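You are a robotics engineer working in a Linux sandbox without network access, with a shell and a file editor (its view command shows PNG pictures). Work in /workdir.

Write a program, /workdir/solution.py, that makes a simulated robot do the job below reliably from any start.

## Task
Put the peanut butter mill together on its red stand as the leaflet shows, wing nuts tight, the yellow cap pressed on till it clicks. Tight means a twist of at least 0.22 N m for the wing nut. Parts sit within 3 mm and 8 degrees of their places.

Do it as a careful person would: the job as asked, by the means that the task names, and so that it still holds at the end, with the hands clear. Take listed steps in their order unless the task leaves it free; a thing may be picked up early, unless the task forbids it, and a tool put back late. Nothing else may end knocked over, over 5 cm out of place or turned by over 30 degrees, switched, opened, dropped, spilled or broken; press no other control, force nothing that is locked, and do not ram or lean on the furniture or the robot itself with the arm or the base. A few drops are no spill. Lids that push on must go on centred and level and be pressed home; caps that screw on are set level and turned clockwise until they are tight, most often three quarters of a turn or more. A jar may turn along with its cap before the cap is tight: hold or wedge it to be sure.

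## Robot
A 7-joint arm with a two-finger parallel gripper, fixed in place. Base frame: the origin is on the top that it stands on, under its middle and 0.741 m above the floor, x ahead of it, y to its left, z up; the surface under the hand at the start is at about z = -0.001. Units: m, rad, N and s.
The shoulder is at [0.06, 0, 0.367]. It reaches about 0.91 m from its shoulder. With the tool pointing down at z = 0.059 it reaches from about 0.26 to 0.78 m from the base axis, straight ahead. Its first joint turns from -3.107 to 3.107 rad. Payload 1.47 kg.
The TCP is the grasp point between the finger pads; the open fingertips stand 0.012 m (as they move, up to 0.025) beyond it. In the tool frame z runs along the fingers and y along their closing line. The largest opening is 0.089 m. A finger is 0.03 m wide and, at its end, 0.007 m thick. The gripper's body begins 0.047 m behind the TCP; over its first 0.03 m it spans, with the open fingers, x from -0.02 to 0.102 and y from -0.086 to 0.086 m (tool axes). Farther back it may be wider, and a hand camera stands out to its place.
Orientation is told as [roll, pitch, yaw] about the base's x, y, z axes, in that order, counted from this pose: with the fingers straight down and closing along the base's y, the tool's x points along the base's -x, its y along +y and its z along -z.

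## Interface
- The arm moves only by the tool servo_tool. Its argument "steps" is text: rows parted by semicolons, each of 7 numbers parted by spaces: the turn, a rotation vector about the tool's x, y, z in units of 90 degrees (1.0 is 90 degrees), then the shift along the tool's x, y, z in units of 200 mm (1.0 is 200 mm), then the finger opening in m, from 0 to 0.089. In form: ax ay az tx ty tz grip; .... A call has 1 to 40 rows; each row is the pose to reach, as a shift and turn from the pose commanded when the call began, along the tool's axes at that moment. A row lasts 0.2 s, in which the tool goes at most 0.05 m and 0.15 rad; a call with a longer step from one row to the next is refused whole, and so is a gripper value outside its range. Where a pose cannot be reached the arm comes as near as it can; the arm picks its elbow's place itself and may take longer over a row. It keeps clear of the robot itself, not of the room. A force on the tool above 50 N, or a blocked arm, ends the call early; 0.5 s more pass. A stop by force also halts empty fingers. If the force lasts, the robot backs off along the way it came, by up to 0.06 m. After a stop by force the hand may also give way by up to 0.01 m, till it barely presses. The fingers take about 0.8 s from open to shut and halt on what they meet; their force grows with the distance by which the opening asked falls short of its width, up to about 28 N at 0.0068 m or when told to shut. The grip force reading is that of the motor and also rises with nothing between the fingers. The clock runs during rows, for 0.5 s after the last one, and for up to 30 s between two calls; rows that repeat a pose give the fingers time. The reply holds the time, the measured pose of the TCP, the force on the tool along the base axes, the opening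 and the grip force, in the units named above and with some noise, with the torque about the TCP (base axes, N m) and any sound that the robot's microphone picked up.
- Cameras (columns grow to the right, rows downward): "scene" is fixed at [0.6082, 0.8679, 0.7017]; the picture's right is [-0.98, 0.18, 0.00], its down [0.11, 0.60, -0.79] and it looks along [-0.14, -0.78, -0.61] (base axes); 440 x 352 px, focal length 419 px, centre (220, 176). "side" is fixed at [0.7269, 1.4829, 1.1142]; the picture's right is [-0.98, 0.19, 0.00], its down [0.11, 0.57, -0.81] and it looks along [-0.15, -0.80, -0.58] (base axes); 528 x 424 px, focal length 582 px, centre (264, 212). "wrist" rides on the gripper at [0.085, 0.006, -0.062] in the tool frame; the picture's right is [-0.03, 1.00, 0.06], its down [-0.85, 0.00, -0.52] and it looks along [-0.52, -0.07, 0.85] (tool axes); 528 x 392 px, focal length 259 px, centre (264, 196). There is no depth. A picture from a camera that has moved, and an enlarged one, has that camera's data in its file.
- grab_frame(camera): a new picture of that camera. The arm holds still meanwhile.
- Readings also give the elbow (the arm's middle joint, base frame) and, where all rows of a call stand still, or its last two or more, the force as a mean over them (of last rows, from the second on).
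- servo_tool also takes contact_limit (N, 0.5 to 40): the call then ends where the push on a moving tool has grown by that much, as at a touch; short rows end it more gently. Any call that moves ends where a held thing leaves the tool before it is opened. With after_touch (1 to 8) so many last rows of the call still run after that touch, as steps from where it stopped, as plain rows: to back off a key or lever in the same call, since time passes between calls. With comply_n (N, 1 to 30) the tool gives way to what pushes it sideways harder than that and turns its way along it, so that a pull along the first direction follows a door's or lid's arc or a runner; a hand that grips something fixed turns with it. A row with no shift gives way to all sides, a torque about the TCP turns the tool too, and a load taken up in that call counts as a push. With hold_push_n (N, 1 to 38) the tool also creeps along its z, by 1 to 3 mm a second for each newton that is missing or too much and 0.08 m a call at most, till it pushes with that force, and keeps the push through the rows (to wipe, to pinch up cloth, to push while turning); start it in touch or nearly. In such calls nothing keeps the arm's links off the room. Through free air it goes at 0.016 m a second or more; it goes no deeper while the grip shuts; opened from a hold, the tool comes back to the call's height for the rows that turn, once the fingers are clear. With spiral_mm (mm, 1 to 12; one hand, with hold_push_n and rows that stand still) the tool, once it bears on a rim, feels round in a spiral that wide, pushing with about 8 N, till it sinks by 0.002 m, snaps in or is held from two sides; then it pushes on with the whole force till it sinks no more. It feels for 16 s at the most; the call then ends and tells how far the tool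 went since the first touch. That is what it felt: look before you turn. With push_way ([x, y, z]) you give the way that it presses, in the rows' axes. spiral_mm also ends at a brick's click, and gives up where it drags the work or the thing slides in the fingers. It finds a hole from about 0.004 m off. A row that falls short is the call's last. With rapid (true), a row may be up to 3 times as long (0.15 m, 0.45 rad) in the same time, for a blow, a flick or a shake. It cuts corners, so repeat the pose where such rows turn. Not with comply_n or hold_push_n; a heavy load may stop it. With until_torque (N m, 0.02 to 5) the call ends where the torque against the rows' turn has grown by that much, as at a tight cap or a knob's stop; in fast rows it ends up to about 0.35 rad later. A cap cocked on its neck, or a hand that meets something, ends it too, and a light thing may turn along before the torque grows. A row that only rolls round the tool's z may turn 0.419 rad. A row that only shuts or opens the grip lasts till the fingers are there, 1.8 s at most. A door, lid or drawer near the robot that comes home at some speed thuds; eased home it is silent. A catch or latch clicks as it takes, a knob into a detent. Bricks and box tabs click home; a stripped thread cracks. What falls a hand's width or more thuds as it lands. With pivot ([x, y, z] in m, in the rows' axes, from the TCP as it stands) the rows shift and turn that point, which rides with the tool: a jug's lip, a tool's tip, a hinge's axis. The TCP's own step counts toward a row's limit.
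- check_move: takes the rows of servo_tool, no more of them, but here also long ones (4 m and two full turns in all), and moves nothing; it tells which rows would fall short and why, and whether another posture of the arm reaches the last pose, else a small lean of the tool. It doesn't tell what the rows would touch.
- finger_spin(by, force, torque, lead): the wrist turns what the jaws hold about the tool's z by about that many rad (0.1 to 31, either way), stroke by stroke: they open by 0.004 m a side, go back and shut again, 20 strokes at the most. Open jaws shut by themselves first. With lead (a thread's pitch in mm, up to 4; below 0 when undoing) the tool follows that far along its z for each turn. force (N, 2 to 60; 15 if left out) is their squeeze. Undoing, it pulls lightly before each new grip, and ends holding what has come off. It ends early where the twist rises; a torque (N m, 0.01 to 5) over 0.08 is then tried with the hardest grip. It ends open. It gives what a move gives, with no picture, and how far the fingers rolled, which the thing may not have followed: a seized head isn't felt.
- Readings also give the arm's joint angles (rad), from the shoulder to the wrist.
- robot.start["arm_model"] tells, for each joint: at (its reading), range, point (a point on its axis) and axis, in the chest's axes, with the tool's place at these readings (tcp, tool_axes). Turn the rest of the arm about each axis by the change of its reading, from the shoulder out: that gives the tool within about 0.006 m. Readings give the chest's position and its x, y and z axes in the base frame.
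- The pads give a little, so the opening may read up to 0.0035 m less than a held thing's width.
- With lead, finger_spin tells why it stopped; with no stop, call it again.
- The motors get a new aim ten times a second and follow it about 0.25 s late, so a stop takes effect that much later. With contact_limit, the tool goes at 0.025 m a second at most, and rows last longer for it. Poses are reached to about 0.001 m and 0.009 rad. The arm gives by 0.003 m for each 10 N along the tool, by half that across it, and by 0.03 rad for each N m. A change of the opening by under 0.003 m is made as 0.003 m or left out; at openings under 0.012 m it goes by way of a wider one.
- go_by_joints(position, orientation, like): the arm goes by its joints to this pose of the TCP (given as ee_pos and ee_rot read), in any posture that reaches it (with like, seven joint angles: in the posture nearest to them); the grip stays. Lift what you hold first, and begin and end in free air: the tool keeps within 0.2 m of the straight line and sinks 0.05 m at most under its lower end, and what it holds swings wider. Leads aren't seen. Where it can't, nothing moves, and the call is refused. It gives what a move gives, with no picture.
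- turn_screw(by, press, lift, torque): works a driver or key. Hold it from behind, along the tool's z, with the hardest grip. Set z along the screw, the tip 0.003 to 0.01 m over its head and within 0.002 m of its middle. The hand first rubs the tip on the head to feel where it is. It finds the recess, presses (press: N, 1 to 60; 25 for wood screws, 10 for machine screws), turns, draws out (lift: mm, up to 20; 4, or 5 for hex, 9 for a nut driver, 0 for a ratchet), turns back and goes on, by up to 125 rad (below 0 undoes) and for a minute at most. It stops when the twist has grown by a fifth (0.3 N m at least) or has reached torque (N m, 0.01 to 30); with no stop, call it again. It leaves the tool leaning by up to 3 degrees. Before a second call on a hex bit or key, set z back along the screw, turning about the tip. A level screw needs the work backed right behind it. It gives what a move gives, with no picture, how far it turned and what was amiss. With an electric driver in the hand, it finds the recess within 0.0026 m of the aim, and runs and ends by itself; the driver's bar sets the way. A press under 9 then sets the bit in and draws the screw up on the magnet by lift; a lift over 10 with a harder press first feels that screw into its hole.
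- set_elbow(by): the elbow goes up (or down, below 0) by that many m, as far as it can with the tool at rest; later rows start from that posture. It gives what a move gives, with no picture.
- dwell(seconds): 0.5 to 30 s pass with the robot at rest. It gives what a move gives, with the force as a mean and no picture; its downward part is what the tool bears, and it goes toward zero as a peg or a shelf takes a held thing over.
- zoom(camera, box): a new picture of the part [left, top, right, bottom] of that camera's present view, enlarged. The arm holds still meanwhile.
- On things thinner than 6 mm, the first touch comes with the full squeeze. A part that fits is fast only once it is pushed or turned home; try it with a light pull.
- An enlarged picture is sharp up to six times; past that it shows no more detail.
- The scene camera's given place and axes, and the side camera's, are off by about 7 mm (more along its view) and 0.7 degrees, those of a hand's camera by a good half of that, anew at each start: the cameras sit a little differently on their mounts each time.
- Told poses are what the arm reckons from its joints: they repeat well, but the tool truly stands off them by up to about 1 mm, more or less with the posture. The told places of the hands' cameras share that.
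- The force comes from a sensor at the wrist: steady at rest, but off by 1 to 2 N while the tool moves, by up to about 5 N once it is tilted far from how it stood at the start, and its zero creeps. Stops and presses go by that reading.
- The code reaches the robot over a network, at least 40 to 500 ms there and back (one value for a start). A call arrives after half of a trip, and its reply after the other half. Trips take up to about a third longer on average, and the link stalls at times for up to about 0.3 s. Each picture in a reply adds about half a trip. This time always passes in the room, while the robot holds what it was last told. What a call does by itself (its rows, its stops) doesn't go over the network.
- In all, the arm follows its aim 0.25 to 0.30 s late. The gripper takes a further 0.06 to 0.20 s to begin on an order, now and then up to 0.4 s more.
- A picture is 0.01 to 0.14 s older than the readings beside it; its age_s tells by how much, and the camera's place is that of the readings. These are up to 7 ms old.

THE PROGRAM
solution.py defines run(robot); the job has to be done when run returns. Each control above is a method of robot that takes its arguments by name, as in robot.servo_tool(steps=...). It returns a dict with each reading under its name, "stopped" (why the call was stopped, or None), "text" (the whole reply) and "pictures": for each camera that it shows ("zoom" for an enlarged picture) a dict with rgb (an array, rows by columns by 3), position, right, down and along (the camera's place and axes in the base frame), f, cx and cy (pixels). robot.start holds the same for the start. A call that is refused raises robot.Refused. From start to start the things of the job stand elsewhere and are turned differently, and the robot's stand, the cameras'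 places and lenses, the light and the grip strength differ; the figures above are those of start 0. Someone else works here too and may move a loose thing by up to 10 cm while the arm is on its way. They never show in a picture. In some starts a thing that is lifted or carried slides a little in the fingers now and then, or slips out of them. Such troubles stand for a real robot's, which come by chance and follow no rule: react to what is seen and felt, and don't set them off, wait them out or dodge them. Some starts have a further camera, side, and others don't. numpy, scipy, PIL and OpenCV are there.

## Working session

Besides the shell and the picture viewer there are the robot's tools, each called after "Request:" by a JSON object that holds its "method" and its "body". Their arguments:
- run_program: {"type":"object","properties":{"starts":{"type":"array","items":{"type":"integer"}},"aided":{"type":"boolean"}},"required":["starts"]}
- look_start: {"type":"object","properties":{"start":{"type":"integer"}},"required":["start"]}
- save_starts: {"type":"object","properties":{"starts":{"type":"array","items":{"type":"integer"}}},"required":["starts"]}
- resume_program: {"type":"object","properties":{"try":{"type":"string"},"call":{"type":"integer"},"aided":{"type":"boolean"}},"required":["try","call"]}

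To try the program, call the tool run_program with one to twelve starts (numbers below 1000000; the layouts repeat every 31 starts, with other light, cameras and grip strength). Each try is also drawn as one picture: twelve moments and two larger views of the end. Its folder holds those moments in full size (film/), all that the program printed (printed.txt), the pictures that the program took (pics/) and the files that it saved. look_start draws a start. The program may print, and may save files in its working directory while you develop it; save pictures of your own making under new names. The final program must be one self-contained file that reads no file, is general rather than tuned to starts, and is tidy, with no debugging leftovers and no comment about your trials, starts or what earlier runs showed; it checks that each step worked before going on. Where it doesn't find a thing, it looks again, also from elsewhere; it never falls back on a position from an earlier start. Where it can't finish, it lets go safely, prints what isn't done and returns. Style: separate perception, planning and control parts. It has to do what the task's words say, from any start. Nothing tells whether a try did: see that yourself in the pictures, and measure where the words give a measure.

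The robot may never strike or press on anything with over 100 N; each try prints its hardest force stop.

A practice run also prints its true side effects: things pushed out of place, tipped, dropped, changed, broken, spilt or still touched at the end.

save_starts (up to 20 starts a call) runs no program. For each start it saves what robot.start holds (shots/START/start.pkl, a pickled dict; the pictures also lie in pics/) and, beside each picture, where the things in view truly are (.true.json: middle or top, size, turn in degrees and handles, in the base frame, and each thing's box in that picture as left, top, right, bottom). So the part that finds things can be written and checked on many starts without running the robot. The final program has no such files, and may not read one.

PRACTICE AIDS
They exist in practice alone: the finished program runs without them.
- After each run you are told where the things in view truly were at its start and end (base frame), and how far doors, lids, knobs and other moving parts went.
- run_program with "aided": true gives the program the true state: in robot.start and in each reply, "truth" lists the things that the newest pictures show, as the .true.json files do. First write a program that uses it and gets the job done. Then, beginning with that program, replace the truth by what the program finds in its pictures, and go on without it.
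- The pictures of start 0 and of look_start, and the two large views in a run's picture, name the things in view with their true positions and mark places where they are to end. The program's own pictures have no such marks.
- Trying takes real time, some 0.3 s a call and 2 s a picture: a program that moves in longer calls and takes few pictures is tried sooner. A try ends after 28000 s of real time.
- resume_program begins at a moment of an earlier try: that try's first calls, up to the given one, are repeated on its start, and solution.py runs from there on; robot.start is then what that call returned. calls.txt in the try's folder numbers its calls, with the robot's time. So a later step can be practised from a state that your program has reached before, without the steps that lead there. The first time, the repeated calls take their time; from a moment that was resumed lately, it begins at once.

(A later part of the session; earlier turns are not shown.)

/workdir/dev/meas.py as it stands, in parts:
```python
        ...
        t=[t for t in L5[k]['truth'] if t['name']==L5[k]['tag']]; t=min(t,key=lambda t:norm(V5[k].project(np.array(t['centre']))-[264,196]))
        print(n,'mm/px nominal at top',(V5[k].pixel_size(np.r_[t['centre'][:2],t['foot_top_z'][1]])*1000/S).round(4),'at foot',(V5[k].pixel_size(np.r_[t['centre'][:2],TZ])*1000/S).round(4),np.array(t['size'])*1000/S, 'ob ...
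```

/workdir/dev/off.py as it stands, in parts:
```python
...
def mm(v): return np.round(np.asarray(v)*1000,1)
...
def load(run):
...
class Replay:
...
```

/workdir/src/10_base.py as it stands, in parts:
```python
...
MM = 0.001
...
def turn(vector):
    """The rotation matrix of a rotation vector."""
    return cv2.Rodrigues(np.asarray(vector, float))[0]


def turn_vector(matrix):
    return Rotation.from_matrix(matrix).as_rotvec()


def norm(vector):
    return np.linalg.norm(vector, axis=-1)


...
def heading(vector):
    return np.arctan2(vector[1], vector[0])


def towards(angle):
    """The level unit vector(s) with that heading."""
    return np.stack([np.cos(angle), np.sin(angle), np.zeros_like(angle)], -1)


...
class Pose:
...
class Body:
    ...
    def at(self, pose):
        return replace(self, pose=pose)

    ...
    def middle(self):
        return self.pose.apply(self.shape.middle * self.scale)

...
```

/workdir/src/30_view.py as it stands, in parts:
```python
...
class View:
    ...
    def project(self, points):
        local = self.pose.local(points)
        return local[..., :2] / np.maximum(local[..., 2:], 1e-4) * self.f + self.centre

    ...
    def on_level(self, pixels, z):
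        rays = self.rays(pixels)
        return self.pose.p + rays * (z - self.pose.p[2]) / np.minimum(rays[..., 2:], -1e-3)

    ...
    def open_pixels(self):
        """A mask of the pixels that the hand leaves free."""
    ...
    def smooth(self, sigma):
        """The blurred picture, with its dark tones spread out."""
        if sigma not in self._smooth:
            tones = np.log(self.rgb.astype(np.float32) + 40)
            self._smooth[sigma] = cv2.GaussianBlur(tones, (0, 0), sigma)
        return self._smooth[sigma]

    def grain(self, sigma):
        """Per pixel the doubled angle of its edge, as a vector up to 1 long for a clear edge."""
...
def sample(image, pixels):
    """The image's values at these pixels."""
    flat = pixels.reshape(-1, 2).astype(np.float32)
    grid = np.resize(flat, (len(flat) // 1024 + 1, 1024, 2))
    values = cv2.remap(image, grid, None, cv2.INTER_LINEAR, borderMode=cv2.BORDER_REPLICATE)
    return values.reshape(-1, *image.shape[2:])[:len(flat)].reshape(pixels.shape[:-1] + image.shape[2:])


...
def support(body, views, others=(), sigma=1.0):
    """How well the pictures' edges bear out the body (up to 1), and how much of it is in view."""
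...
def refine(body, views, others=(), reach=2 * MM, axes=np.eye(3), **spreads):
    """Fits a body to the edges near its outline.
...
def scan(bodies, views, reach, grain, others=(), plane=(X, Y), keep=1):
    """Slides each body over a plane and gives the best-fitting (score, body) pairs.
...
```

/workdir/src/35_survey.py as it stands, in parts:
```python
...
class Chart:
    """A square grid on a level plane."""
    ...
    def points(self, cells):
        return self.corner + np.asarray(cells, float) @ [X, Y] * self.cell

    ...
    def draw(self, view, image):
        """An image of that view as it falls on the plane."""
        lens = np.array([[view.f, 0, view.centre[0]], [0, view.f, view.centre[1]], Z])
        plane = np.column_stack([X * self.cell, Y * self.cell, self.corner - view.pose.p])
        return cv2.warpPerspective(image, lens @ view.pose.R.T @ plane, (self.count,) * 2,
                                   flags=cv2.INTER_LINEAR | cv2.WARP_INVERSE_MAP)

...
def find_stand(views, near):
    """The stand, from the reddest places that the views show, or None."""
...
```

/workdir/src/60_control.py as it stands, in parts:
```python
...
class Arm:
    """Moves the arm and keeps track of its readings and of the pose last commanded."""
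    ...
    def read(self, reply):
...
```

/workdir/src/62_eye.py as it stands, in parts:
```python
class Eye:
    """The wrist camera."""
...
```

Request:
{"method": "run_program", "body": {"starts": [0,3,4,7,9,11,12,19,22,23,25,28], "aided": true}}

```text
start 0: the program ran to its end; ended at 53 s after 53 calls; force stops 0; side effects: none; picture: runs/010_start0/film.png
truly, at the start (base frame, m): brass bush middle [0.414, 0.214, 0.015], turned -131.0 degrees; white thrust ring middle [0.542, -0.11, 0.003], turned -157.0 degrees; mill spindle middle [0.582, 0.249, 0.083], turned -179.0 degrees; toothed grinding plate middle [0.684, 0.03, 0.01], turned -133.0 degrees; feed worm middle [0.719, -0.057, 0.032], turned 64.0 degrees; red upper plate middle [0.346, -0.1, 0.012], turned -142.0 degrees; black spacer middle [0.376, 0.066, 0.008], turned -21.0 degrees; blue spring middle [0.209, 0.132, 0.007], turned -70.0 degrees; black spacer middle [0.293, 0.222, 0.008], turned 24.0 degrees; blue spring middle [0.248, -0.05, 0.007], turned -171.0 degrees; steel hopper middle [0.842, 0.166, 0.028], turned -73.0 degrees; mill crank middle [0.448, -0.192, 0.029], turned -68.0 degrees; wing nut middle [0.526, 0.332, 0.008], turned -48.0 degrees; wing nut middle [0.152, -0.044, 0.008], turned -130.0 degrees; yellow end cap middle [0.501, 0.406, 0.007], turned -36.0 degrees; leaflet middle [0.673, -0.272, 0.13], turned -141.0 degrees
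truly, at the end (base frame, m): brass bush middle [0.414, 0.214, 0.015], turned -131.0 degrees; white thrust ring middle [0.542, -0.11, 0.003], turned -157.0 degrees; mill spindle middle [0.582, 0.249, 0.083], turned -179.0 degrees; toothed grinding plate middle [0.684, 0.03, 0.01], turned -133.0 degrees; feed worm middle [0.719, -0.057, 0.032], turned 64.0 degrees; red upper plate middle [0.346, -0.1, 0.012], turned -142.0 degrees; black spacer middle [0.376, 0.066, 0.008], turned -21.0 degrees; blue spring middle [0.209, 0.132, 0.007], turned -70.0 degrees; black spacer middle [0.293, 0.222, 0.008], turned 24.0 degrees; blue spring middle [0.248, -0.05, 0.007], turned -171.0 degrees; steel hopper middle [0.842, 0.166, 0.028], turned -73.0 degrees; mill crank middle [0.448, -0.192, 0.029], turned -68.0 degrees; wing nut middle [0.526, 0.332, 0.008], turned -48.0 degrees; wing nut middle [0.152, -0.044, 0.008], turned -130.0 degrees; yellow end cap middle [0.501, 0.406, 0.007], turned -36.0 degrees; spindle block middle [0.582, 0.249, 0.019], turned -122.0 degrees
calls 53 real 59 cpu 7 sim 51.8

start 3: the program ran to its end; ended at 47 s after 58 calls; force stops 0; side effects: none; picture: runs/010_start3/film.png
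truly, at the start (base frame, m): brass bush middle [0.718, 0.297, 0.013], turned -12.0 degrees; white thrust ring middle [0.58, 0.267, 0.002], turned 76.0 degrees; mill spindle middle [0.619, 0.128, 0.081], turned -174.0 degrees; toothed grinding plate middle [0.426, 0.202, 0.008], turned 102.0 degrees; feed worm middle [0.455, -0.037, 0.03], turned 158.0 degrees; red upper plate middle [0.31, -0.044, 0.011], turned -61.0 degrees; black spacer middle [0.373, 0.148, 0.007], turned 153.0 degrees; blue spring middle [0.777, 0.199, 0.006], turned 166.0 degrees; black spacer middle [0.136, -0.153, 0.007], turned 31.0 degrees; steel hopper middle [0.769, 0.074, 0.027], turned 62.0 degrees; mill crank middle [0.552, -0.09, 0.027], turned -129.0 degrees; wing nut middle [0.656, 0.024, 0.006], turned -160.0 degrees; wing nut middle [0.202, 0.162, 0.006], turned -173.0 degrees; yellow end cap middle [0.221, -0.131, 0.006], turned 150.0 degrees; spindle block middle [0.619, 0.128, 0.018], turned -150.0 degrees
truly, at the end (base frame, m): brass bush middle [0.718, 0.297, 0.013], turned -12.0 degrees; white thrust ring middle [0.58, 0.267, 0.002], turned 76.0 degrees; mill spindle middle [0.619, 0.128, 0.081], turned -174.0 degrees; toothed grinding plate middle [0.426, 0.202, 0.008], turned 102.0 degrees; feed worm middle [0.455, -0.037, 0.03], turned 158.0 degrees; red upper plate middle [0.31, -0.044, 0.011], turned -61.0 degrees; black spacer middle [0.373, 0.148, 0.007], turned 153.0 degrees; blue spring middle [0.777, 0.199, 0.006], turned 166.0 degrees; black spacer middle [0.136, -0.153, 0.007], turned 31.0 degrees; steel hopper middle [0.769, 0.074, 0.027], turned 62.0 degrees; mill crank middle [0.552, -0.09, 0.027], turned -129.0 degrees; wing nut middle [0.656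, 0.024, 0.006], turned -160.0 degrees; wing nut middle [0.202, 0.162, 0.006], turned -173.0 degrees; yellow end cap middle [0.221, -0.131, 0.006], turned 150.0 degrees; spindle block middle [0.619, 0.128, 0.018], turned -150.0 degrees
calls 58 real 57 cpu 7 sim 46.5

start 4: the program ran to its end; ended at 59 s after 58 calls; force stops 0; side effects: none; picture: runs/010_start4/film.png
truly, at the start (base frame, m): brass bush middle [0.457, 0.329, 0.013], turned -54.0 degrees; white thrust ring middle [0.682, 0.329, 0.002], turned -160.0 degrees; mill spindle middle [0.605, 0.438, 0.079], turned 120.0 degrees; toothed grinding plate middle [0.749, 0.201, 0.008], turned 65.0 degrees; feed worm middle [0.809, 0.355, 0.029], turned -88.0 degrees; red upper plate middle [0.279, 0.071, 0.01], turned 55.0 degrees; black spacer middle [0.421, 0.064, 0.006], turned -150.0 degrees; blue spring middle [0.547, 0.577, 0.005], turned -63.0 degrees; black spacer middle [0.397, 0.377, 0.006], turned 161.0 degrees; blue spring middle [0.363, 0.249, 0.005], turned 133.0 degrees; steel hopper middle [0.572, 0.03, 0.026], turned 109.0 degrees; mill crank middle [0.178, -0.053, 0.027], turned 55.0 degrees; wing nut middle [0.419, 0.108, 0.006], turned 110.0 degrees; wing nut middle [0.344, 0.168, 0.006], turned -58.0 degrees; yellow end cap middle [0.315, -0.012, 0.005], turned 114.0 degrees
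truly, at the end (base frame, m): brass bush middle [0.457, 0.329, 0.013], turned -54.0 degrees; white thrust ring middle [0.682, 0.329, 0.002], turned -160.0 degrees; mill spindle middle [0.605, 0.438, 0.079], turned 120.0 degrees; toothed grinding plate middle [0.749, 0.201, 0.008], turned 65.0 degrees; feed worm middle [0.809, 0.355, 0.029], turned -88.0 degrees; red upper plate middle [0.279, 0.071, 0.01], turned 55.0 degrees; black spacer middle [0.421, 0.064, 0.006], turned -150.0 degrees; blue spring middle [0.547, 0.577, 0.005], turned -63.0 degrees; black spacer middle [0.397, 0.377, 0.006], turned 161.0 degrees; blue spring middle [0.363, 0.249, 0.005], turned 133.0 degrees; steel hopper middle [0.572, 0.03, 0.026], turned 109.0 degrees; mill crank middle [0.178, -0.053, 0.027], turned 55.0 degrees; wing nut middle [0.419, 0.108, 0.006], turned 110.0 degrees; wing nut middle [0.344, 0.168, 0.006], turned -58.0 degrees; yellow end cap middle [0.315, -0.012, 0.005], turned 114.0 degrees; leaflet middle [0.723, -0.082, 0.131], turned -142.0 degrees
calls 58 real 65 cpu 6 sim 58.8

start 7: the program ran to its end; ended at 41 s after 55 calls; force stops 0; side effects: none; picture: runs/010_start7/film.png
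truly, at the start (base frame, m): brass bush middle [0.335, 0.023, 0.01], turned -143.0 degrees; white thrust ring middle [0.689, -0.046, -0.001], turned 52.0 degrees; mill spindle middle [0.654, -0.174, 0.078], turned 20.0 degrees; toothed grinding plate middle [0.329, -0.36, 0.006], turned 161.0 degrees; feed worm middle [0.579, -0.04, 0.027], turned 142.0 degrees; red upper plate middle [0.168, -0.226, 0.008], turned -176.0 degrees; black spacer middle [0.422, -0.083, 0.004], turned 69.0 degrees; blue spring middle [0.634, -0.258, 0.003], turned 175.0 degrees; black spacer middle [0.514, -0.149, 0.004], turned -70.0 degrees; blue spring middle [0.289, -0.118, 0.003], turned 131.0 degrees; steel hopper middle [0.766, -0.276, 0.024], turned -57.0 degrees; mill crank middle [0.517, -0.306, 0.024], turned 36.0 degrees; wing nut middle [0.096, -0.316, 0.004], turned 63.0 degrees; wing nut middle [0.168, -0.414, 0.004], turned 40.0 degrees; yellow end cap middle [-0.014, -0.229, 0.003], turned 30.0 degrees
truly, at the end (base frame, m): brass bush middle [0.335, 0.023, 0.01], turned -143.0 degrees; white thrust ring middle [0.689, -0.046, -0.001], turned 52.0 degrees; mill spindle middle [0.654, -0.174, 0.078], turned 20.0 degrees; toothed grinding plate middle [0.329, -0.36, 0.006], turned 161.0 degrees; feed worm middle [0.579, -0.04, 0.027], turned 142.0 degrees; red upper plate middle [0.168, -0.226, 0.008], turned -176.0 degrees; black spacer middle [0.422, -0.083, 0.004], turned 69.0 degrees; blue spring middle [0.634, -0.258, 0.003], turned 175.0 degrees; black spacer middle [0.514, -0.149, 0.004], turned -70.0 degrees; blue spring middle [0.289, -0.118, 0.003], turned 131.0 degrees; steel hopper middle [0.766, -0.276, 0.024], turned -57.0 degrees; mill crank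 middle [0.517, -0.306, 0.024], turned 36.0 degrees; wing nut middle [0.096, -0.316, 0.004], turned 63.0 degrees; wing nut middle [0.168, -0.414, 0.004], turned 40.0 degrees; yellow end cap middle [-0.014, -0.229, 0.003], turned 30.0 degrees; spindle block middle [0.654, -0.174, 0.015], turned 167.0 degrees
calls 55 real 50 cpu 6 sim 41.0

start 9: the program ran to its end; ended at 33 s after 53 calls; force stops 0; side effects: none; picture: runs/010_start9/film.png
truly, at the start (base frame, m): brass bush middle [0.785, 0.225, 0.007], turned -173.0 degrees; white thrust ring middle [0.38, 0.114, -0.004], turned 83.0 degrees; mill spindle middle [0.532, 0.109, 0.076], turned -65.0 degrees; toothed grinding plate middle [0.581, -0.05, 0.002], turned 41.0 degrees; feed worm middle [0.528, 0.324, 0.024], turned 76.0 degrees; red upper plate middle [0.267, -0.154, 0.004], turned -130.0 degrees; black spacer middle [0.426, 0.236, 0.001], turned 16.0 degrees; blue spring middle [0.341, 0.079, 0.0], turned -80.0 degrees; black spacer middle [0.367, -0.07, 0.001], turned -119.0 degrees; blue spring middle [0.188, -0.191, 0.0], turned -128.0 degrees; steel hopper middle [0.751, 0.076, 0.021], turned -18.0 degrees; mill crank middle [0.469, -0.213, 0.022], turned -124.0 degrees; wing nut middle [0.681, 0.273, 0.0], turned -142.0 degrees; wing nut middle [0.298, 0.087, 0.0], turned 57.0 degrees; yellow end cap middle [0.341, -0.198, 0.0], turned -56.0 degrees; spindle block middle [0.532, 0.109, 0.012], turned 178.0 degrees
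truly, at the end (base frame, m): brass bush middle [0.785, 0.225, 0.007], turned -173.0 degrees; white thrust ring middle [0.38, 0.114, -0.004], turned 83.0 degrees; mill spindle middle [0.532, 0.109, 0.076], turned -65.0 degrees; toothed grinding plate middle [0.581, -0.05, 0.002], turned 41.0 degrees; feed worm middle [0.528, 0.324, 0.024], turned 76.0 degrees; red upper plate middle [0.267, -0.154, 0.004], turned -130.0 degrees; black spacer middle [0.426, 0.236, 0.001], turned 16.0 degrees; blue spring middle [0.341, 0.079, 0.0], turned -80.0 degrees; black spacer middle [0.367, -0.07, 0.001], turned -119.0 degrees; blue spring middle [0.188, -0.191, 0.0], turned -128.0 degrees; steel hopper middle [0.751, 0.076, 0.021], turned -18.0 degrees; mill crank middle [0.469, -0.213, 0.022], turned -124.0 degrees; wing nut middle [0.681, 0.273, 0.0], turned -142.0 degrees; wing nut middle [0.298, 0.087, 0.0], turned 57.0 degrees; yellow end cap middle [0.341, -0.198, 0.0], turned -56.0 degrees; spindle block middle [0.532, 0.109, 0.012], turned 178.0 degrees
calls 53 real 49 cpu 7 sim 33.2

start 11: the program ran to its end; ended at 62 s after 58 calls; force stops 0; side effects: none; picture: runs/010_start11/film.png
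truly, at the start (base frame, m): brass bush middle [0.709, 0.363, 0.012], turned -136.0 degrees; white thrust ring middle [0.527, 0.211, 0.001], turned -39.0 degrees; mill spindle middle [0.58, 0.258, 0.078], turned 61.0 degrees; toothed grinding plate middle [0.306, 0.176, 0.007], turned 8.0 degrees; feed worm middle [0.578, -0.011, 0.029], turned 137.0 degrees; red upper plate middle [0.353, -0.085, 0.01], turned 37.0 degrees; black spacer middle [0.568, -0.054, 0.006], turned 160.0 degrees; blue spring middle [0.155, -0.021, 0.005], turned 149.0 degrees; black spacer middle [0.445, -0.093, 0.006], turned 114.0 degrees; blue spring middle [0.458, 0.29, 0.005], turned -111.0 degrees; steel hopper middle [0.821, 0.349, 0.025], turned 166.0 degrees; mill crank middle [0.348, -0.19, 0.026], turned 21.0 degrees; wing nut middle [0.334, 0.11, 0.005], turned -65.0 degrees; wing nut middle [0.666, -0.03, 0.005], turned 88.0 degrees; yellow end cap middle [0.271, 0.044, 0.005], turned -161.0 degrees; spindle block middle [0.58, 0.258, 0.017], turned -128.0 degrees
truly, at the end (base frame, m): brass bush middle [0.709, 0.363, 0.012], turned -136.0 degrees; white thrust ring middle [0.527, 0.211, 0.001], turned -39.0 degrees; mill spindle middle [0.58, 0.258, 0.078], turned 61.0 degrees; toothed grinding plate middle [0.306, 0.176, 0.007], turned 8.0 degrees; feed worm middle [0.578, -0.011, 0.029], turned 137.0 degrees; red upper plate middle [0.353, -0.085, 0.01], turned 37.0 degrees; black spacer middle [0.568, -0.054, 0.006], turned 160.0 degrees; blue spring middle [0.155, -0.021, 0.005], turned 149.0 degrees; black spacer middle [0.445, -0.093, 0.006], turned 114.0 degrees; blue spring middle [0.458, 0.29, 0.005], turned -111.0 degrees; steel hopper middle [0.821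, 0.349, 0.025], turned 166.0 degrees; mill crank middle [0.348, -0.19, 0.026], turned 21.0 degrees; wing nut middle [0.334, 0.11, 0.005], turned -65.0 degrees; wing nut middle [0.666, -0.03, 0.005], turned 88.0 degrees; yellow end cap middle [0.271, 0.044, 0.005], turned -161.0 degrees; spindle block middle [0.58, 0.258, 0.017], turned -128.0 degrees
calls 58 real 63 cpu 6 sim 61.4

start 12: the program ran to its end; ended at 53 s after 55 calls; force stops 0; side effects: none; picture: runs/010_start12/film.png
truly, at the start (base frame, m): brass bush middle [0.278, 0.063, 0.013], turned 130.0 degrees; white thrust ring middle [0.586, 0.007, 0.002], turned -41.0 degrees; mill spindle middle [0.575, 0.197, 0.078], turned 70.0 degrees; toothed grinding plate middle [0.481, 0.134, 0.008], turned 44.0 degrees; feed worm middle [0.618, 0.044, 0.029], turned 53.0 degrees; red upper plate middle [0.273, -0.16, 0.01], turned -142.0 degrees; black spacer middle [0.308, -0.002, 0.007], turned 119.0 degrees; blue spring middle [0.508, 0.295, 0.006], turned -37.0 degrees; black spacer middle [0.516, -0.115, 0.007], turned 22.0 degrees; blue spring middle [0.771, 0.154, 0.006], turned 46.0 degrees; steel hopper middle [0.752, -0.027, 0.026], turned -108.0 degrees; mill crank middle [0.187, -0.011, 0.026], turned -22.0 degrees; wing nut middle [0.271, -0.355, 0.006], turned 27.0 degrees; wing nut middle [0.332, -0.293, 0.006], turned -82.0 degrees; yellow end cap middle [0.138, -0.169, 0.006], turned 98.0 degrees; leaflet middle [0.566, -0.291, 0.136], turned -135.0 degrees
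truly, at the end (base frame, m): brass bush middle [0.278, 0.063, 0.013], turned 130.0 degrees; white thrust ring middle [0.586, 0.007, 0.002], turned -41.0 degrees; mill spindle middle [0.575, 0.197, 0.078], turned 70.0 degrees; toothed grinding plate middle [0.481, 0.134, 0.008], turned 44.0 degrees; feed worm middle [0.618, 0.044, 0.029], turned 53.0 degrees; red upper plate middle [0.273, -0.16, 0.01], turned -142.0 degrees; black spacer middle [0.308, -0.002, 0.007], turned 119.0 degrees; blue spring middle [0.508, 0.295, 0.006], turned -37.0 degrees; black spacer middle [0.516, -0.115, 0.007], turned 22.0 degrees; blue spring middle [0.771, 0.154, 0.006], turned 46.0 degrees; steel hopper middle [0.752, -0.027, 0.026], turned -108.0 degrees; mill crank middle [0.187, -0.011, 0.026], turned -22.0 degrees; wing nut middle [0.271, -0.355, 0.006], turned 27.0 degrees; wing nut middle [0.332, -0.293, 0.006], turned -82.0 degrees; yellow end cap middle [0.138, -0.169, 0.006], turned 98.0 degrees; leaflet middle [0.566, -0.291, 0.136], turned -135.0 degrees
calls 55 real 62 cpu 10 sim 52.3

start 19: the program ran to its end; ended at 45 s after 58 calls; force stops 0; side effects: none; picture: runs/010_start19/film.png
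truly, at the start (base frame, m): brass bush middle [0.602, 0.037, 0.013], turned 76.0 degrees; white thrust ring middle [0.484, 0.108, 0.002], turned -115.0 degrees; mill spindle middle [0.321, -0.018, 0.079], turned -93.0 degrees; toothed grinding plate middle [0.644, -0.205, 0.008], turned -96.0 degrees; feed worm middle [0.237, -0.16, 0.029], turned -67.0 degrees; red upper plate middle [0.715, -0.052, 0.01], turned -19.0 degrees; black spacer middle [0.585, -0.23, 0.007], turned 52.0 degrees; blue spring middle [0.269, 0.135, 0.006], turned 50.0 degrees; black spacer middle [0.796, -0.144, 0.007], turned 139.0 degrees; blue spring middle [0.75, -0.162, 0.006], turned -6.0 degrees; steel hopper middle [0.471, -0.3, 0.026], turned 85.0 degrees; mill crank middle [0.767, 0.138, 0.027], turned 87.0 degrees; wing nut middle [0.593, 0.137, 0.006], turned -7.0 degrees; wing nut middle [0.293, -0.125, 0.006], turned 101.0 degrees; yellow end cap middle [0.488, -0.221, 0.006], turned 52.0 degrees; spindle block middle [0.321, -0.018, 0.018], turned -5.0 degrees
truly, at the end (base frame, m): brass bush middle [0.602, 0.037, 0.013], turned 76.0 degrees; white thrust ring middle [0.484, 0.108, 0.002], turned -115.0 degrees; mill spindle middle [0.321, -0.018, 0.079], turned -93.0 degrees; toothed grinding plate middle [0.644, -0.205, 0.008], turned -96.0 degrees; feed worm middle [0.237, -0.16, 0.029], turned -67.0 degrees; red upper plate middle [0.715, -0.052, 0.01], turned -19.0 degrees; black spacer middle [0.585, -0.23, 0.007], turned 52.0 degrees; blue spring middle [0.269, 0.135, 0.006], turned 50.0 degrees; black spacer middle [0.796, -0.144, 0.007], turned 139.0 degrees; blue spring middle [0.75, -0.162, 0.006], turned -6.0 degrees; steel hopper middle [0.471,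 -0.3, 0.026], turned 85.0 degrees; mill crank middle [0.767, 0.138, 0.027], turned 87.0 degrees; wing nut middle [0.593, 0.137, 0.006], turned -7.0 degrees; wing nut middle [0.293, -0.125, 0.006], turned 101.0 degrees; yellow end cap middle [0.488, -0.221, 0.006], turned 52.0 degrees; spindle block middle [0.321, -0.018, 0.018], turned -5.0 degrees
calls 58 real 58 cpu 7 sim 44.8

start 22: the program ran to its end; ended at 70 s after 58 calls; force stops 0; side effects: none; picture: runs/010_start22/film.png
truly, at the start (base frame, m): brass bush middle [0.414, 0.195, 0.011], turned 132.0 degrees; white thrust ring middle [0.691, 0.126, 0.0], turned 58.0 degrees; mill spindle middle [0.713, 0.344, 0.079], turned 158.0 degrees; toothed grinding plate middle [0.642, 0.478, 0.006], turned 164.0 degrees; feed worm middle [0.847, 0.289, 0.028], turned 40.0 degrees; red upper plate middle [0.309, 0.242, 0.009], turned -131.0 degrees; black spacer middle [0.498, 0.345, 0.005], turned -48.0 degrees; blue spring middle [0.566, 0.299, 0.004], turned -16.0 degrees; black spacer middle [0.507, -0.029, 0.005], turned -84.0 degrees; steel hopper middle [0.833, 0.193, 0.025], turned -35.0 degrees; mill crank middle [0.663, 0.007, 0.025], turned 49.0 degrees; wing nut middle [0.441, -0.124, 0.005], turned 40.0 degrees; wing nut middle [0.349, -0.105, 0.005], turned 40.0 degrees; yellow end cap middle [0.639, 0.275, 0.004], turned 119.0 degrees
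truly, at the end (base frame, m): brass bush middle [0.414, 0.195, 0.011], turned 132.0 degrees; white thrust ring middle [0.691, 0.126, 0.0], turned 58.0 degrees; mill spindle middle [0.713, 0.344, 0.079], turned 158.0 degrees; toothed grinding plate middle [0.642, 0.478, 0.006], turned 164.0 degrees; feed worm middle [0.847, 0.289, 0.028], turned 40.0 degrees; red upper plate middle [0.309, 0.242, 0.009], turned -131.0 degrees; black spacer middle [0.498, 0.345, 0.005], turned -48.0 degrees; blue spring middle [0.566, 0.299, 0.004], turned -16.0 degrees; black spacer middle [0.507, -0.029, 0.005], turned -84.0 degrees; blue spring middle [0.283, -0.134, 0.004], turned -138.0 degrees; steel hopper middle [0.833, 0.193, 0.025], turned -35.0 degrees; mill crank middle [0.663, 0.007, 0.025], turned 49.0 degrees; wing nut middle [0.441, -0.124, 0.005], turned 40.0 degrees; wing nut middle [0.349, -0.105, 0.005], turned 40.0 degrees; yellow end cap middle [0.639, 0.275, 0.004], turned 119.0 degrees; leaflet middle [0.74, -0.153, 0.125], turned -138.0 degrees
calls 58 real 70 cpu 6 sim 70.1

start 23: the program ran to its end; ended at 38 s after 53 calls; force stops 0; side effects: none; picture: runs/010_start23/film.png
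truly, at the start (base frame, m): brass bush middle [0.221, 0.654, 0.011], turned -109.0 degrees; white thrust ring middle [0.429, 0.426, 0.0], turned 107.0 degrees; mill spindle middle [0.251, 0.464, 0.077], turned 155.0 degrees; toothed grinding plate middle [0.134, 0.269, 0.006], turned -97.0 degrees; feed worm middle [0.415, 0.299, 0.028], turned 58.0 degrees; red upper plate middle [0.333, 0.089, 0.009], turned -95.0 degrees; black spacer middle [0.179, 0.167, 0.005], turned -23.0 degrees; blue spring middle [0.461, 0.512, 0.004], turned -111.0 degrees; black spacer middle [0.482, 0.235, 0.005], turned -27.0 degrees; blue spring middle [0.335, 0.545, 0.004], turned 7.0 degrees; steel hopper middle [0.53, 0.605, 0.024], turned 14.0 degrees; mill crank middle [0.451, -0.007, 0.025], turned 92.0 degrees; wing nut middle [0.418, 0.238, 0.004], turned 124.0 degrees; wing nut middle [0.191, 0.336, 0.004], turned -60.0 degrees; yellow end cap middle [0.176, 0.117, 0.004], turned 133.0 degrees; spindle block middle [0.251, 0.464, 0.016], turned -98.0 degrees
truly, at the end (base frame, m): brass bush middle [0.221, 0.654, 0.011], turned -109.0 degrees; white thrust ring middle [0.429, 0.426, 0.0], turned 107.0 degrees; mill spindle middle [0.251, 0.464, 0.077], turned 155.0 degrees; toothed grinding plate middle [0.134, 0.269, 0.006], turned -97.0 degrees; feed worm middle [0.415, 0.299, 0.028], turned 58.0 degrees; red upper plate middle [0.333, 0.089, 0.009], turned -95.0 degrees; black spacer middle [0.179, 0.167, 0.005], turned -23.0 degrees; blue spring middle [0.461, 0.512, 0.004], turned -111.0 degrees; black spacer middle [0.482, 0.235, 0.005], turned -27.0 degrees; blue spring middle [0.335, 0.545, 0.004], turned 7.0 degrees; steel hopper middle [0.53, 0.605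, 0.024], turned 14.0 degrees; mill crank middle [0.451, -0.007, 0.025], turned 92.0 degrees; wing nut middle [0.418, 0.238, 0.004], turned 124.0 degrees; wing nut middle [0.191, 0.336, 0.004], turned -60.0 degrees; yellow end cap middle [0.176, 0.117, 0.004], turned 133.0 degrees; spindle block middle [0.251, 0.464, 0.016], turned -98.0 degrees
calls 53 real 53 cpu 7 sim 37.4

start 25: the program ran to its end; ended at 32 s after 53 calls; force stops 0; side effects: none; picture: runs/010_start25/film.png
truly, at the start (base frame, m): brass bush middle [0.12, -0.219, 0.011], turned 4.0 degrees; white thrust ring middle [0.186, -0.478, 0.0], turned -164.0 degrees; mill spindle middle [0.233, -0.292, 0.075], turned -99.0 degrees; toothed grinding plate middle [0.339, -0.487, 0.006], turned 62.0 degrees; feed worm middle [0.343, -0.275, 0.027], turned 28.0 degrees; red upper plate middle [0.651, -0.058, 0.008], turned -83.0 degrees; black spacer middle [0.308, -0.156, 0.005], turned -157.0 degrees; blue spring middle [0.546, -0.341, 0.004], turned 171.0 degrees; black spacer middle [0.309, -0.376, 0.005], turned -112.0 degrees; blue spring middle [0.667, -0.315, 0.004], turned -99.0 degrees; steel hopper middle [0.345, -0.089, 0.024], turned -69.0 degrees; mill crank middle [0.512, -0.057, 0.024], turned 79.0 degrees; wing nut middle [0.794, -0.111, 0.004], turned 139.0 degrees; wing nut middle [0.386, -0.375, 0.004], turned 138.0 degrees; yellow end cap middle [0.717, -0.228, 0.004], turned -24.0 degrees; spindle block middle [0.233, -0.292, 0.015], turned 15.0 degrees
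truly, at the end (base frame, m): brass bush middle [0.12, -0.219, 0.011], turned 4.0 degrees; white thrust ring middle [0.186, -0.478, 0.0], turned -164.0 degrees; mill spindle middle [0.233, -0.292, 0.075], turned -99.0 degrees; toothed grinding plate middle [0.339, -0.487, 0.006], turned 62.0 degrees; feed worm middle [0.343, -0.275, 0.027], turned 28.0 degrees; red upper plate middle [0.651, -0.058, 0.008], turned -83.0 degrees; black spacer middle [0.308, -0.156, 0.005], turned -157.0 degrees; blue spring middle [0.546, -0.341, 0.004], turned 171.0 degrees; black spacer middle [0.309, -0.376, 0.005], turned -112.0 degrees; blue spring middle [0.667, -0.315, 0.004], turned -99.0 degrees; steel hopper middle [0.345, -0.089, 0.024], turned -69.0 degrees; mill crank middle [0.512, -0.057, 0.024], turned 79.0 degrees; wing nut middle [0.794, -0.111, 0.004], turned 139.0 degrees; wing nut middle [0.386, -0.375, 0.004], turned 138.0 degrees; yellow end cap middle [0.717, -0.228, 0.004], turned -24.0 degrees; spindle block middle [0.233, -0.292, 0.015], turned 15.0 degrees
calls 53 real 49 cpu 7 sim 32.2

start 28: the program ran to its end; ended at 54 s after 58 calls; force stops 0; side effects: none; picture: runs/010_start28/film.png
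truly, at the start (base frame, m): brass bush middle [0.387, 0.446, 0.014], turned -26.0 degrees; white thrust ring middle [0.413, -0.003, 0.003], turned -126.0 degrees; mill spindle middle [0.544, 0.408, 0.079], turned -67.0 degrees; toothed grinding plate middle [0.727, 0.385, 0.009], turned 138.0 degrees; feed worm middle [0.541, 0.142, 0.03], turned -90.0 degrees; red upper plate middle [0.34, -0.03, 0.011], turned -48.0 degrees; black spacer middle [0.488, 0.2, 0.007], turned -138.0 degrees; blue spring middle [0.253, 0.119, 0.007], turned 143.0 degrees; black spacer middle [0.179, 0.064, 0.007], turned 166.0 degrees; blue spring middle [0.313, 0.195, 0.007], turned -160.0 degrees; steel hopper middle [0.635, 0.258, 0.027], turned 161.0 degrees; mill crank middle [0.211, -0.177, 0.027], turned -23.0 degrees; wing nut middle [0.603, 0.105, 0.007], turned 32.0 degrees; wing nut middle [0.512, 0.052, 0.007], turned -8.0 degrees; yellow end cap middle [0.619, 0.415, 0.007], turned 61.0 degrees; spindle block middle [0.544, 0.408, 0.018], turned -129.0 degrees
truly, at the end (base frame, m): brass bush middle [0.387, 0.446, 0.014], turned -26.0 degrees; white thrust ring middle [0.413, -0.003, 0.003], turned -126.0 degrees; mill spindle middle [0.544, 0.408, 0.079], turned -67.0 degrees; toothed grinding plate middle [0.727, 0.385, 0.009], turned 138.0 degrees; feed worm middle [0.541, 0.142, 0.03], turned -90.0 degrees; red upper plate middle [0.34, -0.03, 0.011], turned -48.0 degrees; black spacer middle [0.488, 0.2, 0.007], turned -138.0 degrees; blue spring middle [0.253, 0.119, 0.007], turned 143.0 degrees; black spacer middle [0.179, 0.064, 0.007], turned 166.0 degrees; blue spring middle [0.313, 0.195, 0.007], turned -160.0 degrees; steel hopper middle [0.635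, 0.258, 0.027], turned 161.0 degrees; mill crank middle [0.211, -0.177, 0.027], turned -23.0 degrees; wing nut middle [0.603, 0.105, 0.007], turned 32.0 degrees; wing nut middle [0.512, 0.052, 0.007], turned -8.0 degrees; yellow end cap middle [0.619, 0.415, 0.007], turned 61.0 degrees; spindle block middle [0.544, 0.408, 0.018], turned -129.0 degrees
calls 58 real 61 cpu 7 sim 54.1
```

```bash
cd /workdir; for d in runs/010*; do echo $d; grep -v '^  \[' $d/out.txt | grep -v 'ring.*True' | cut -c1-150 | tr '\n' ';'; echo; grep REFUSED $d/out.txt; done
```

```text
runs/010_start0
stand (array([ 0.49,  0.04, -0.  ]), np.float64(-141.67370008822587), np.float64(0.9825789101751129), (np.float64(0.7600626716151564), np.float64(0.66;free 0.025560978821899588;
runs/010_start11
stand (array([ 0.48,  0.06, -0.01]), np.float64(-132.5853689953764), np.float64(0.968008418438056), (np.float64(0.6852557590313738), np.float64(1.0)));free 0.06999999999999995;touch [665.7 132.9  -2.3] [0.  0.  0.7];
runs/010_start12
stand (array([ 0.4 , -0.03,  0.  ]), np.float64(-134.18366052867515), np.float64(0.9313448993049037), (np.float64(0.5800467165085551), np.float64(0.92;free 0.057138594576169335;
  [37] REFUSED go_by_joints it found no way there; nothing moved
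  [38] REFUSED go_by_joints it found no way there; nothing moved
runs/010_start19
stand (array([ 0.53, -0.05,  0.01]), np.float64(0.2485020370583815), np.float64(0.9257104553058249), (np.float64(0.7759967389629777), np.float64(0.985;free 0.0768706057433915;touch [ 345.7 -203.8   -1.7] [ 0.2 -0.2  0.4];
runs/010_start22
stand (array([ 0.53,  0.14, -0.  ]), np.float64(-135.56674399813346), np.float64(0.9555870214873173), (np.float64(0.7236272268528008), np.float64(0.42;free 0.07;touch [373.    8.1  -3.8] [0. 0. 0.];
runs/010_start23
stand (array([ 0.31,  0.31, -0.01]), np.float64(-94.37170183323349), np.float64(0.960347440494461), (np.float64(0.6297381632219259), np.float64(0.9183;free 0.05426063534609697;
runs/010_start25
stand (array([ 0.49, -0.2 ,  0.01]), np.float64(1.3742859311007234), np.float64(0.9080731642380621), (np.float64(0.6758617818547289), np.float64(0.997;free 0.03227533616144662;
runs/010_start28
stand (array([ 0.4 ,  0.13, -0.  ]), np.float64(-131.19887457928527), np.float64(0.9370048219305954), (np.float64(0.7534463688256183), np.float64(0.75;free 0.07;touch [405.2 329.   -1.3] [-0.1 -0.2  0.6];
runs/010_start3
stand (array([0.42, 0.05, 0.01]), np.float64(-134.10576712195774), np.float64(0.9596220414006461), (np.float64(0.6618220924715464), np.float64(0.79071;free 0.09124451429905459;touch [471.4 326.   -2.2] [-0.5 -0.3  0.9];
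runs/010_start4
stand (array([ 0.5 ,  0.19, -0.01]), np.float64(-140.8413836518541), np.float64(0.9683792520269893), (np.float64(0.7860797757833912), np.float64(0.729;free 0.10138594471193275;touch [405.9 -78.4  -2.4] [ 0.4 -0.1  0.7];
runs/010_start7
stand (array([ 0.37, -0.22,  0.01]), np.float64(178.16576547960312), np.float64(0.9388259430312135), (np.float64(0.742867758211825), np.float64(0.8780;ring 2.6 False 0.78 0.8;free 0.050100587220503326;
  [9] REFUSED go_by_joints it found no way there; nothing moved
  [10] REFUSED go_by_joints it found no way there; nothing moved
  [11] REFUSED go_by_joints it found no way there; nothing moved
  [12] REFUSED go_by_joints it found no way there; nothing moved
  [48] REFUSED go_by_joints it found no way there; nothing moved
  [49] REFUSED go_by_joints it found no way there; nothing moved
  [50] REFUSED go_by_joints it found no way there; nothing moved
  [51] REFUSED go_by_joints it found no way there; nothing moved
  [52] REFUSED go_by_joints it found no way there; nothing moved
runs/010_start9
stand (array([0.43, 0.01, 0.  ]), np.float64(-133.06273342887397), np.float64(0.9437005545381133), (np.float64(0.5847543637225836), np.float64(1.0)));free 0.058822000984415604;
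```

```bash
cd /workdir && cat >> src/35_survey.py <<'E'
def grain_matches(views, chart):
    """Pixel pairs at which two views show the same spot of the table's grain."""
    maps = []
    for view in views:
        tones = chart.draw(view, view.smooth(0.5).mean(2))
        detail = tones - cv2.GaussianBlur(tones, (0, 0), 4)
        detail /= np.sqrt(cv2.GaussianBlur(detail ** 2, (0, 0), 4)) + 1e-3
        mask = cv2.erode(chart.draw(view, view.open_pixels()), np.ones((35, 35)))
        maps.append((view, np.clip(128 + 40 * detail, 0, 255).astype(np.uint8), mask))
    grid = np.array(list(itertools.product(range(20, chart.count - 20, 32), repeat=2)))
    for (a, map_a, mask_a), (b, map_b, mask_b) in itertools.combinations(maps, 2):
        cells = grid[(mask_a & mask_b)[grid[:, 1], grid[:, 0]] > 0].astype(np.float32)
        if len(cells) < 10:
            continue
        moved, found, error = cv2.calcOpticalFlowPyrLK(map_a, map_b, cells, None, winSize=(31, 31), maxLevel=2)
        good = (found.ravel() > 0) & (error.ravel() < 22)
        if good.sum() >= 5:
            yield a, a.project(chart.points(cells[good])), b, b.project(chart.points(moved[good]))


def calibrate(views, middle):
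    """The camera's offset from its told pose and the table's height, at which the views agree."""
    def adopt(numbers):
        correction = Pose(numbers[:3], turn(numbers[3:6]))
        for view in views:
            view.pose = view.told @ correction
        return correction, numbers[6]

    def misfit(numbers):
        z = adopt(numbers)[1]
        gaps = [(a.on_level(in_a, z) - b.on_level(in_b, z))[:, :2].ravel() for a, in_a, b, in_b in matches]
        return np.concatenate([*gaps, 0.03 * numbers]) / MM

    numbers = np.r_[np.zeros(6), -5 * MM]
    for cell, tolerance in ((4 * MM, 2.0), (2.5 * MM, 0.6), (1.5 * MM, 0.3), (1.5 * MM, 0.3)):
        matches = list(grain_matches(views, Chart(np.r_[middle[:2], numbers[6]], 0.45, cell)))
        numbers = least_squares(misfit, numbers, loss="cauchy", f_scale=tolerance, x_scale=MM).x
    return adopt(numbers)


E
cat > dev/sv.py <<'E'
exec(open('/workdir/dev/off.py').read())
def survey_data(d):
    rec=load(d); rb=Replay(rec); arm=Arm(rb); eye=Eye(rb,arm); groups=[]
    for n,k,r in rec[1:]:
        if n=='grab_frame': groups.append([eye.view(r['pictures']['wrist'])])
        if n=='zoom': groups[-1].append(eye.view(r['pictures']['zoom']))
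    pan=[g[0] for g in groups if len(g)==1]; ring=[g for g in groups if len(g)==6]; leaf=[g for g in groups if len(g)==2]
    return arm,eye,pan,ring,leaf,pickle.load(open(d+'/truth.pkl','rb')),sum(groups,[])
E
cat > dev/t7.py <<'E'
exec(open('dev/sv.py').read())
for d in sorted(glob.glob('runs/'+sys.argv[1]+'*')):
    arm,eye,pan,ring,leaf,T,allv=survey_data(d)
    s=find_stand(pan,arm.tool.p)
    t=time.time(); W=pan+[g[0] for g in ring]; C,tz=calibrate(W,s.pose.p); t=time.time()-t
    M=list(grain_matches(W,Chart(np.r_[s.pose.p[:2],tz],.45,.0015))); e=np.concatenate([norm(a.on_level(p,tz)-b.on_level(q,tz)) for a,p,b,q in M])
    for v in allv: v.pose=v.told@C
    cv=[g[5] for g in ring]; s=s.at(Pose(np.r_[s.pose.p[:2],tz],s.pose.R))
    s=scan([replace(s,scale=k) for k in np.arange(.9,1.04,.02)],cv,.015,.002)[0][1]
    s=refine(s,cv,reach=.003,x=.01,y=.01,yaw=.1,scale=.05)
    s2=refine(s,cv,x=.01,y=.01,z=.01,yaw=.1,scale=.05)
    ind=np.array([refine(s2,[v],x=.01,y=.01).pose.p-s2.pose.p for v in cv])
    touch=[l for l in open(d+'/out.txt') if l.startswith('touch')]
    sp=[t for t in T if t['name']=='mill spindle'][0]
    print(d[5:],'t',mm(C.p),'r',mm(turn_vector(C.R)),'tz',mm(tz),'true',np.mean([t['foot_top_z'][0] for t in T if t is not sp]).round(4)*1000,touch and touch[0].split(']')[0].split()[-1],len(e),mm(np.median(e)),'sc %.3f %.3f true %.3f'%(s.scale,s2.scale,sp['size'][2]/.1604),'z',mm(s2.pose.p[2]),'sup %.2f'%support(s2,cv)[0],'scatter',(np.abs(ind).max()*1000).round(2),round(t,1))
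    pickle.dump((C.p,C.R,tz,s.pose.p,s.pose.R,s.scale),open(d+'/cal.pkl','wb'))
E
python3 dev/t7.py 010
```

```text
010_start0 t [-0.7 -1.   4.3] r [ 2.6  9.  -1.5] tz -1.3 true -1.0 [] 2954 0.5 sc 0.981 0.980 true 0.979 z -1.0 sup 0.85 scatter 0.28 1.3
010_start11 t [-3.   0.2 -2.1] r [-2.1 -1.4 -1.1] tz -2.2 true -3.0 -2.3 3333 0.6 sc 0.948 0.947 true 0.948 z -2.2 sup 0.86 scatter 0.29 1.3
010_start12 t [ 2.3 -4.6  5.5] r [3.5 4.5 7.9] tz -1.6 true -2.0 [] 3519 0.8 sc 0.934 0.935 true 0.935 z -1.5 sup 0.70 scatter 1.01 1.3
010_start19 t [ 0.  -2.5  2.7] r [ 3.   1.5 -3.1] tz -1.5 true -2.0 -1.7 5585 0.5 sc 0.942 0.942 true 0.941 z -1.6 sup 0.86 scatter 0.35 1.4
010_start22 t [ 3.4  0.2 -2. ] r [-1.1  2.  -3.4] tz -3.6 true -4.0 -3.8 1977 0.5 sc 0.967 0.966 true 0.966 z -3.6 sup 0.84 scatter 0.19 1.1
010_start23 t [0.4 4.  8.7] r [9.9 6.1 0.4] tz -4.6 true -4.0 [] 2568 0.8 sc 0.950 0.948 true 0.948 z -4.3 sup 0.83 scatter 0.4 1.0
010_start25 t [ 0.8 -2.5 -7. ] r [ 2.6 -3.2  0.5] tz -0.8 true -4.0 [] 5701 0.8 sc 0.924 0.923 true 0.923 z -0.9 sup 0.83 scatter 0.41 1.6
010_start28 t [ 1.7 -0.9  1.3] r [-0.1 -0.4 -3.1] tz -1.7 true -1.0 -1.3 3099 0.8 sc 0.935 0.936 true 0.935 z -2.0 sup 0.83 scatter 0.29 1.5
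010_start3 t [-1.4 -4.  -1.8] r [-0.5  3.6  0.1] tz -1.1 true -2.0 -2.2 3288 0.8 sc 0.976 0.977 true 0.979 z -1.6 sup 0.81 scatter 0.32 1.4
010_start4 t [-2.6 -1.9 -0.6] r [-7.2  5.2  6.8] tz -3.4 true -2.1 -2.4 3520 0.6 sc 0.962 0.962 true 0.960 z -3.5 sup 0.86 scatter 0.25 1.3
010_start7 t [-0.  -0.8 -3.5] r [ 0.  -1.7 -5.9] tz -3.2 true -5.0 [] 2791 0.9 sc 0.968 0.967 true 0.966 z -3.3 sup 0.84 scatter 0.4 1.2
010_start9 t [-3.3 -2.2 -1.4] r [ 7.8 -3.5 -3. ] tz -8.8 true -8.1 [] 3331 0.6 sc 0.996 0.996 true 0.998 z -8.4 sup 0.84 scatter 0.2 1.3
```

```bash
cd /workdir && python3 - <<'E'
s=open('src/35_survey.py').read()
a=s.index('def grain_matches')
s=s[:a]+'''def grain_matches(views, chart):
    """Pixel pairs at which two views show the same spot of the table, and the way across its grain."""
    grid = np.array(list(itertools.product(range(20, chart.count - 20, 32), repeat=2)), np.float32)
    maps = []
    for view in views:
        tones = chart.draw(view, view.smooth(0.5).mean(2))
        detail = tones - cv2.GaussianBlur(tones, (0, 0), 4)
        detail /= np.sqrt(cv2.GaussianBlur(detail ** 2, (0, 0), 4)) + 1e-3
        gy, gx = np.gradient(detail)
        doubled = sample(cv2.blur(np.dstack([gx * gx - gy * gy, 2 * gx * gy]), (31, 31)), grid)
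        free = sample(cv2.erode(chart.draw(view, view.open_pixels()), np.ones((35, 35))), grid) > 0
        maps.append((view, np.clip(128 + 40 * detail, 0, 255).astype(np.uint8), free,
                     towards(heading(doubled.T) / 2)))
    for (a, map_a, free_a, across), (b, map_b, free_b, _) in itertools.combinations(maps, 2):
        both = free_a & free_b
        if both.sum() < 10:
            continue
        moved, found, error = cv2.calcOpticalFlowPyrLK(map_a, map_b, grid[both], None,
                                                       winSize=(31, 31), maxLevel=2)
        good = (found.ravel() > 0) & (error.ravel() < 22) & (norm(moved - grid[both]) < 5)
        if good.sum() >= 5:
            yield (a, a.project(chart.points(grid[both][good])),
                   b, b.project(chart.points(moved[good])), across[both][good])


def calibrate(views, middle, table_z=None):
    """The camera's offset from its told pose, and the table's height, at which the views agree."""
    def adopt(numbers):
        correction = Pose(numbers[:3], turn(numbers[3:6]))
        for view in views:
            view.pose = view.told @ correction
        return correction, numbers[6] if table_z is None else table_z

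    def misfit(numbers):
        z = adopt(numbers)[1]
        gaps = [((a.on_level(in_a, z) - b.on_level(in_b, z)) * across).sum(1)
                for a, in_a, b, in_b, across in matches]
        return np.concatenate([*gaps, 0.03 * numbers]) / MM

    numbers = np.zeros(7)
    for cell, tolerance in ((5 * MM, 3.0), (2.5 * MM, 0.6), (1.5 * MM, 0.2), (1.5 * MM, 0.2)):
        matches = list(grain_matches(views, Chart(np.r_[middle[:2], adopt(numbers)[1]], 0.45, cell)))
        numbers = least_squares(misfit, numbers, loss="cauchy", f_scale=tolerance, x_scale=MM).x
    return adopt(numbers)


'''
open('src/35_survey.py','w').write(s)
s=open('dev/t7.py').read()
s=s.replace("norm(a.on_level(p,tz)-b.on_level(q,tz)) for a,p,b,q in M","np.abs(((a.on_level(p,tz)-b.on_level(q,tz))*n).sum(1)) for a,p,b,q,n in M").replace("mm(np.median(e))","(np.median(e)*1000).round(2)")
open('dev/t7.py','w').write(s)
E
python3 dev/t7.py 010
```

```text
010_start0 t [-0.8 -0.9  4.2] r [ 2.5  8.9 -1.3] tz -1.0 true -1.0 [] 2742 0.18 sc 0.981 0.979 true 0.979 z -0.5 sup 0.85 scatter 0.4 1.5
010_start11 t [-3.  -0.3 -1.7] r [-2.1 -1.3 -1.2] tz -4.1 true -3.0 -2.3 3134 0.22 sc 0.949 0.949 true 0.948 z -3.5 sup 0.85 scatter 0.51 1.5
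010_start12 t [ 2.9 -4.8  5.5] r [3.8 3.8 7.4] tz -2.4 true -2.0 [] 3244 0.24 sc 0.936 0.936 true 0.935 z -2.1 sup 0.70 scatter 0.58 1.6
010_start19 t [ 0.1 -2.7  2.9] r [ 2.8  1.5 -3.2] tz -1.9 true -2.0 -1.7 5294 0.17 sc 0.943 0.942 true 0.941 z -2.0 sup 0.86 scatter 0.28 1.4
010_start22 t [ 3.4  0.4 -1.8] r [-0.9  2.  -3.3] tz -3.5 true -4.0 -3.8 1852 0.13 sc 0.966 0.966 true 0.966 z -3.5 sup 0.84 scatter 0.38 1.2
010_start23 t [0.4 4.2 8.6] r [10.1  6.1  0.5] tz -4.4 true -4.0 [] 2277 0.26 sc 0.950 0.948 true 0.948 z -4.0 sup 0.83 scatter 0.46 1.5
010_start25 t [ 0.6 -2.5 -7. ] r [ 2.5 -2.7  0.7] tz -0.3 true -4.0 [] 5324 0.33 sc 0.922 0.923 true 0.923 z -0.7 sup 0.83 scatter 0.53 1.9
010_start28 t [ 1.6 -1.1  1.8] r [ 0.4 -0.1 -3.3] tz -3.0 true -1.0 -1.3 2965 0.29 sc 0.937 0.938 true 0.935 z -3.4 sup 0.83 scatter 0.37 1.1
010_start3 t [-1.4 -5.3 -1.1] r [-0.7  4.2 -0.4] tz -4.7 true -2.0 -2.2 3059 0.14 sc 0.982 0.982 true 0.979 z -4.8 sup 0.81 scatter 0.67 1.1
010_start4 t [-2.6 -1.5 -1. ] r [-7.5  4.6  7. ] tz -2.2 true -2.1 -2.4 3347 0.18 sc 0.960 0.960 true 0.960 z -2.1 sup 0.86 scatter 0.45 1.1
010_start7 t [-0.1 -0.5 -3.7] r [ 0.1 -1.5 -5.7] tz -2.8 true -5.0 [] 2560 0.27 sc 0.968 0.967 true 0.966 z -2.9 sup 0.84 scatter 0.49 1.0
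010_start9 t [-3.3 -2.3 -1.4] r [ 7.9 -3.4 -3.4] tz -9.3 true -8.1 [] 3057 0.13 sc 0.998 0.997 true 0.998 z -8.8 sup 0.84 scatter 0.27 1.1
```

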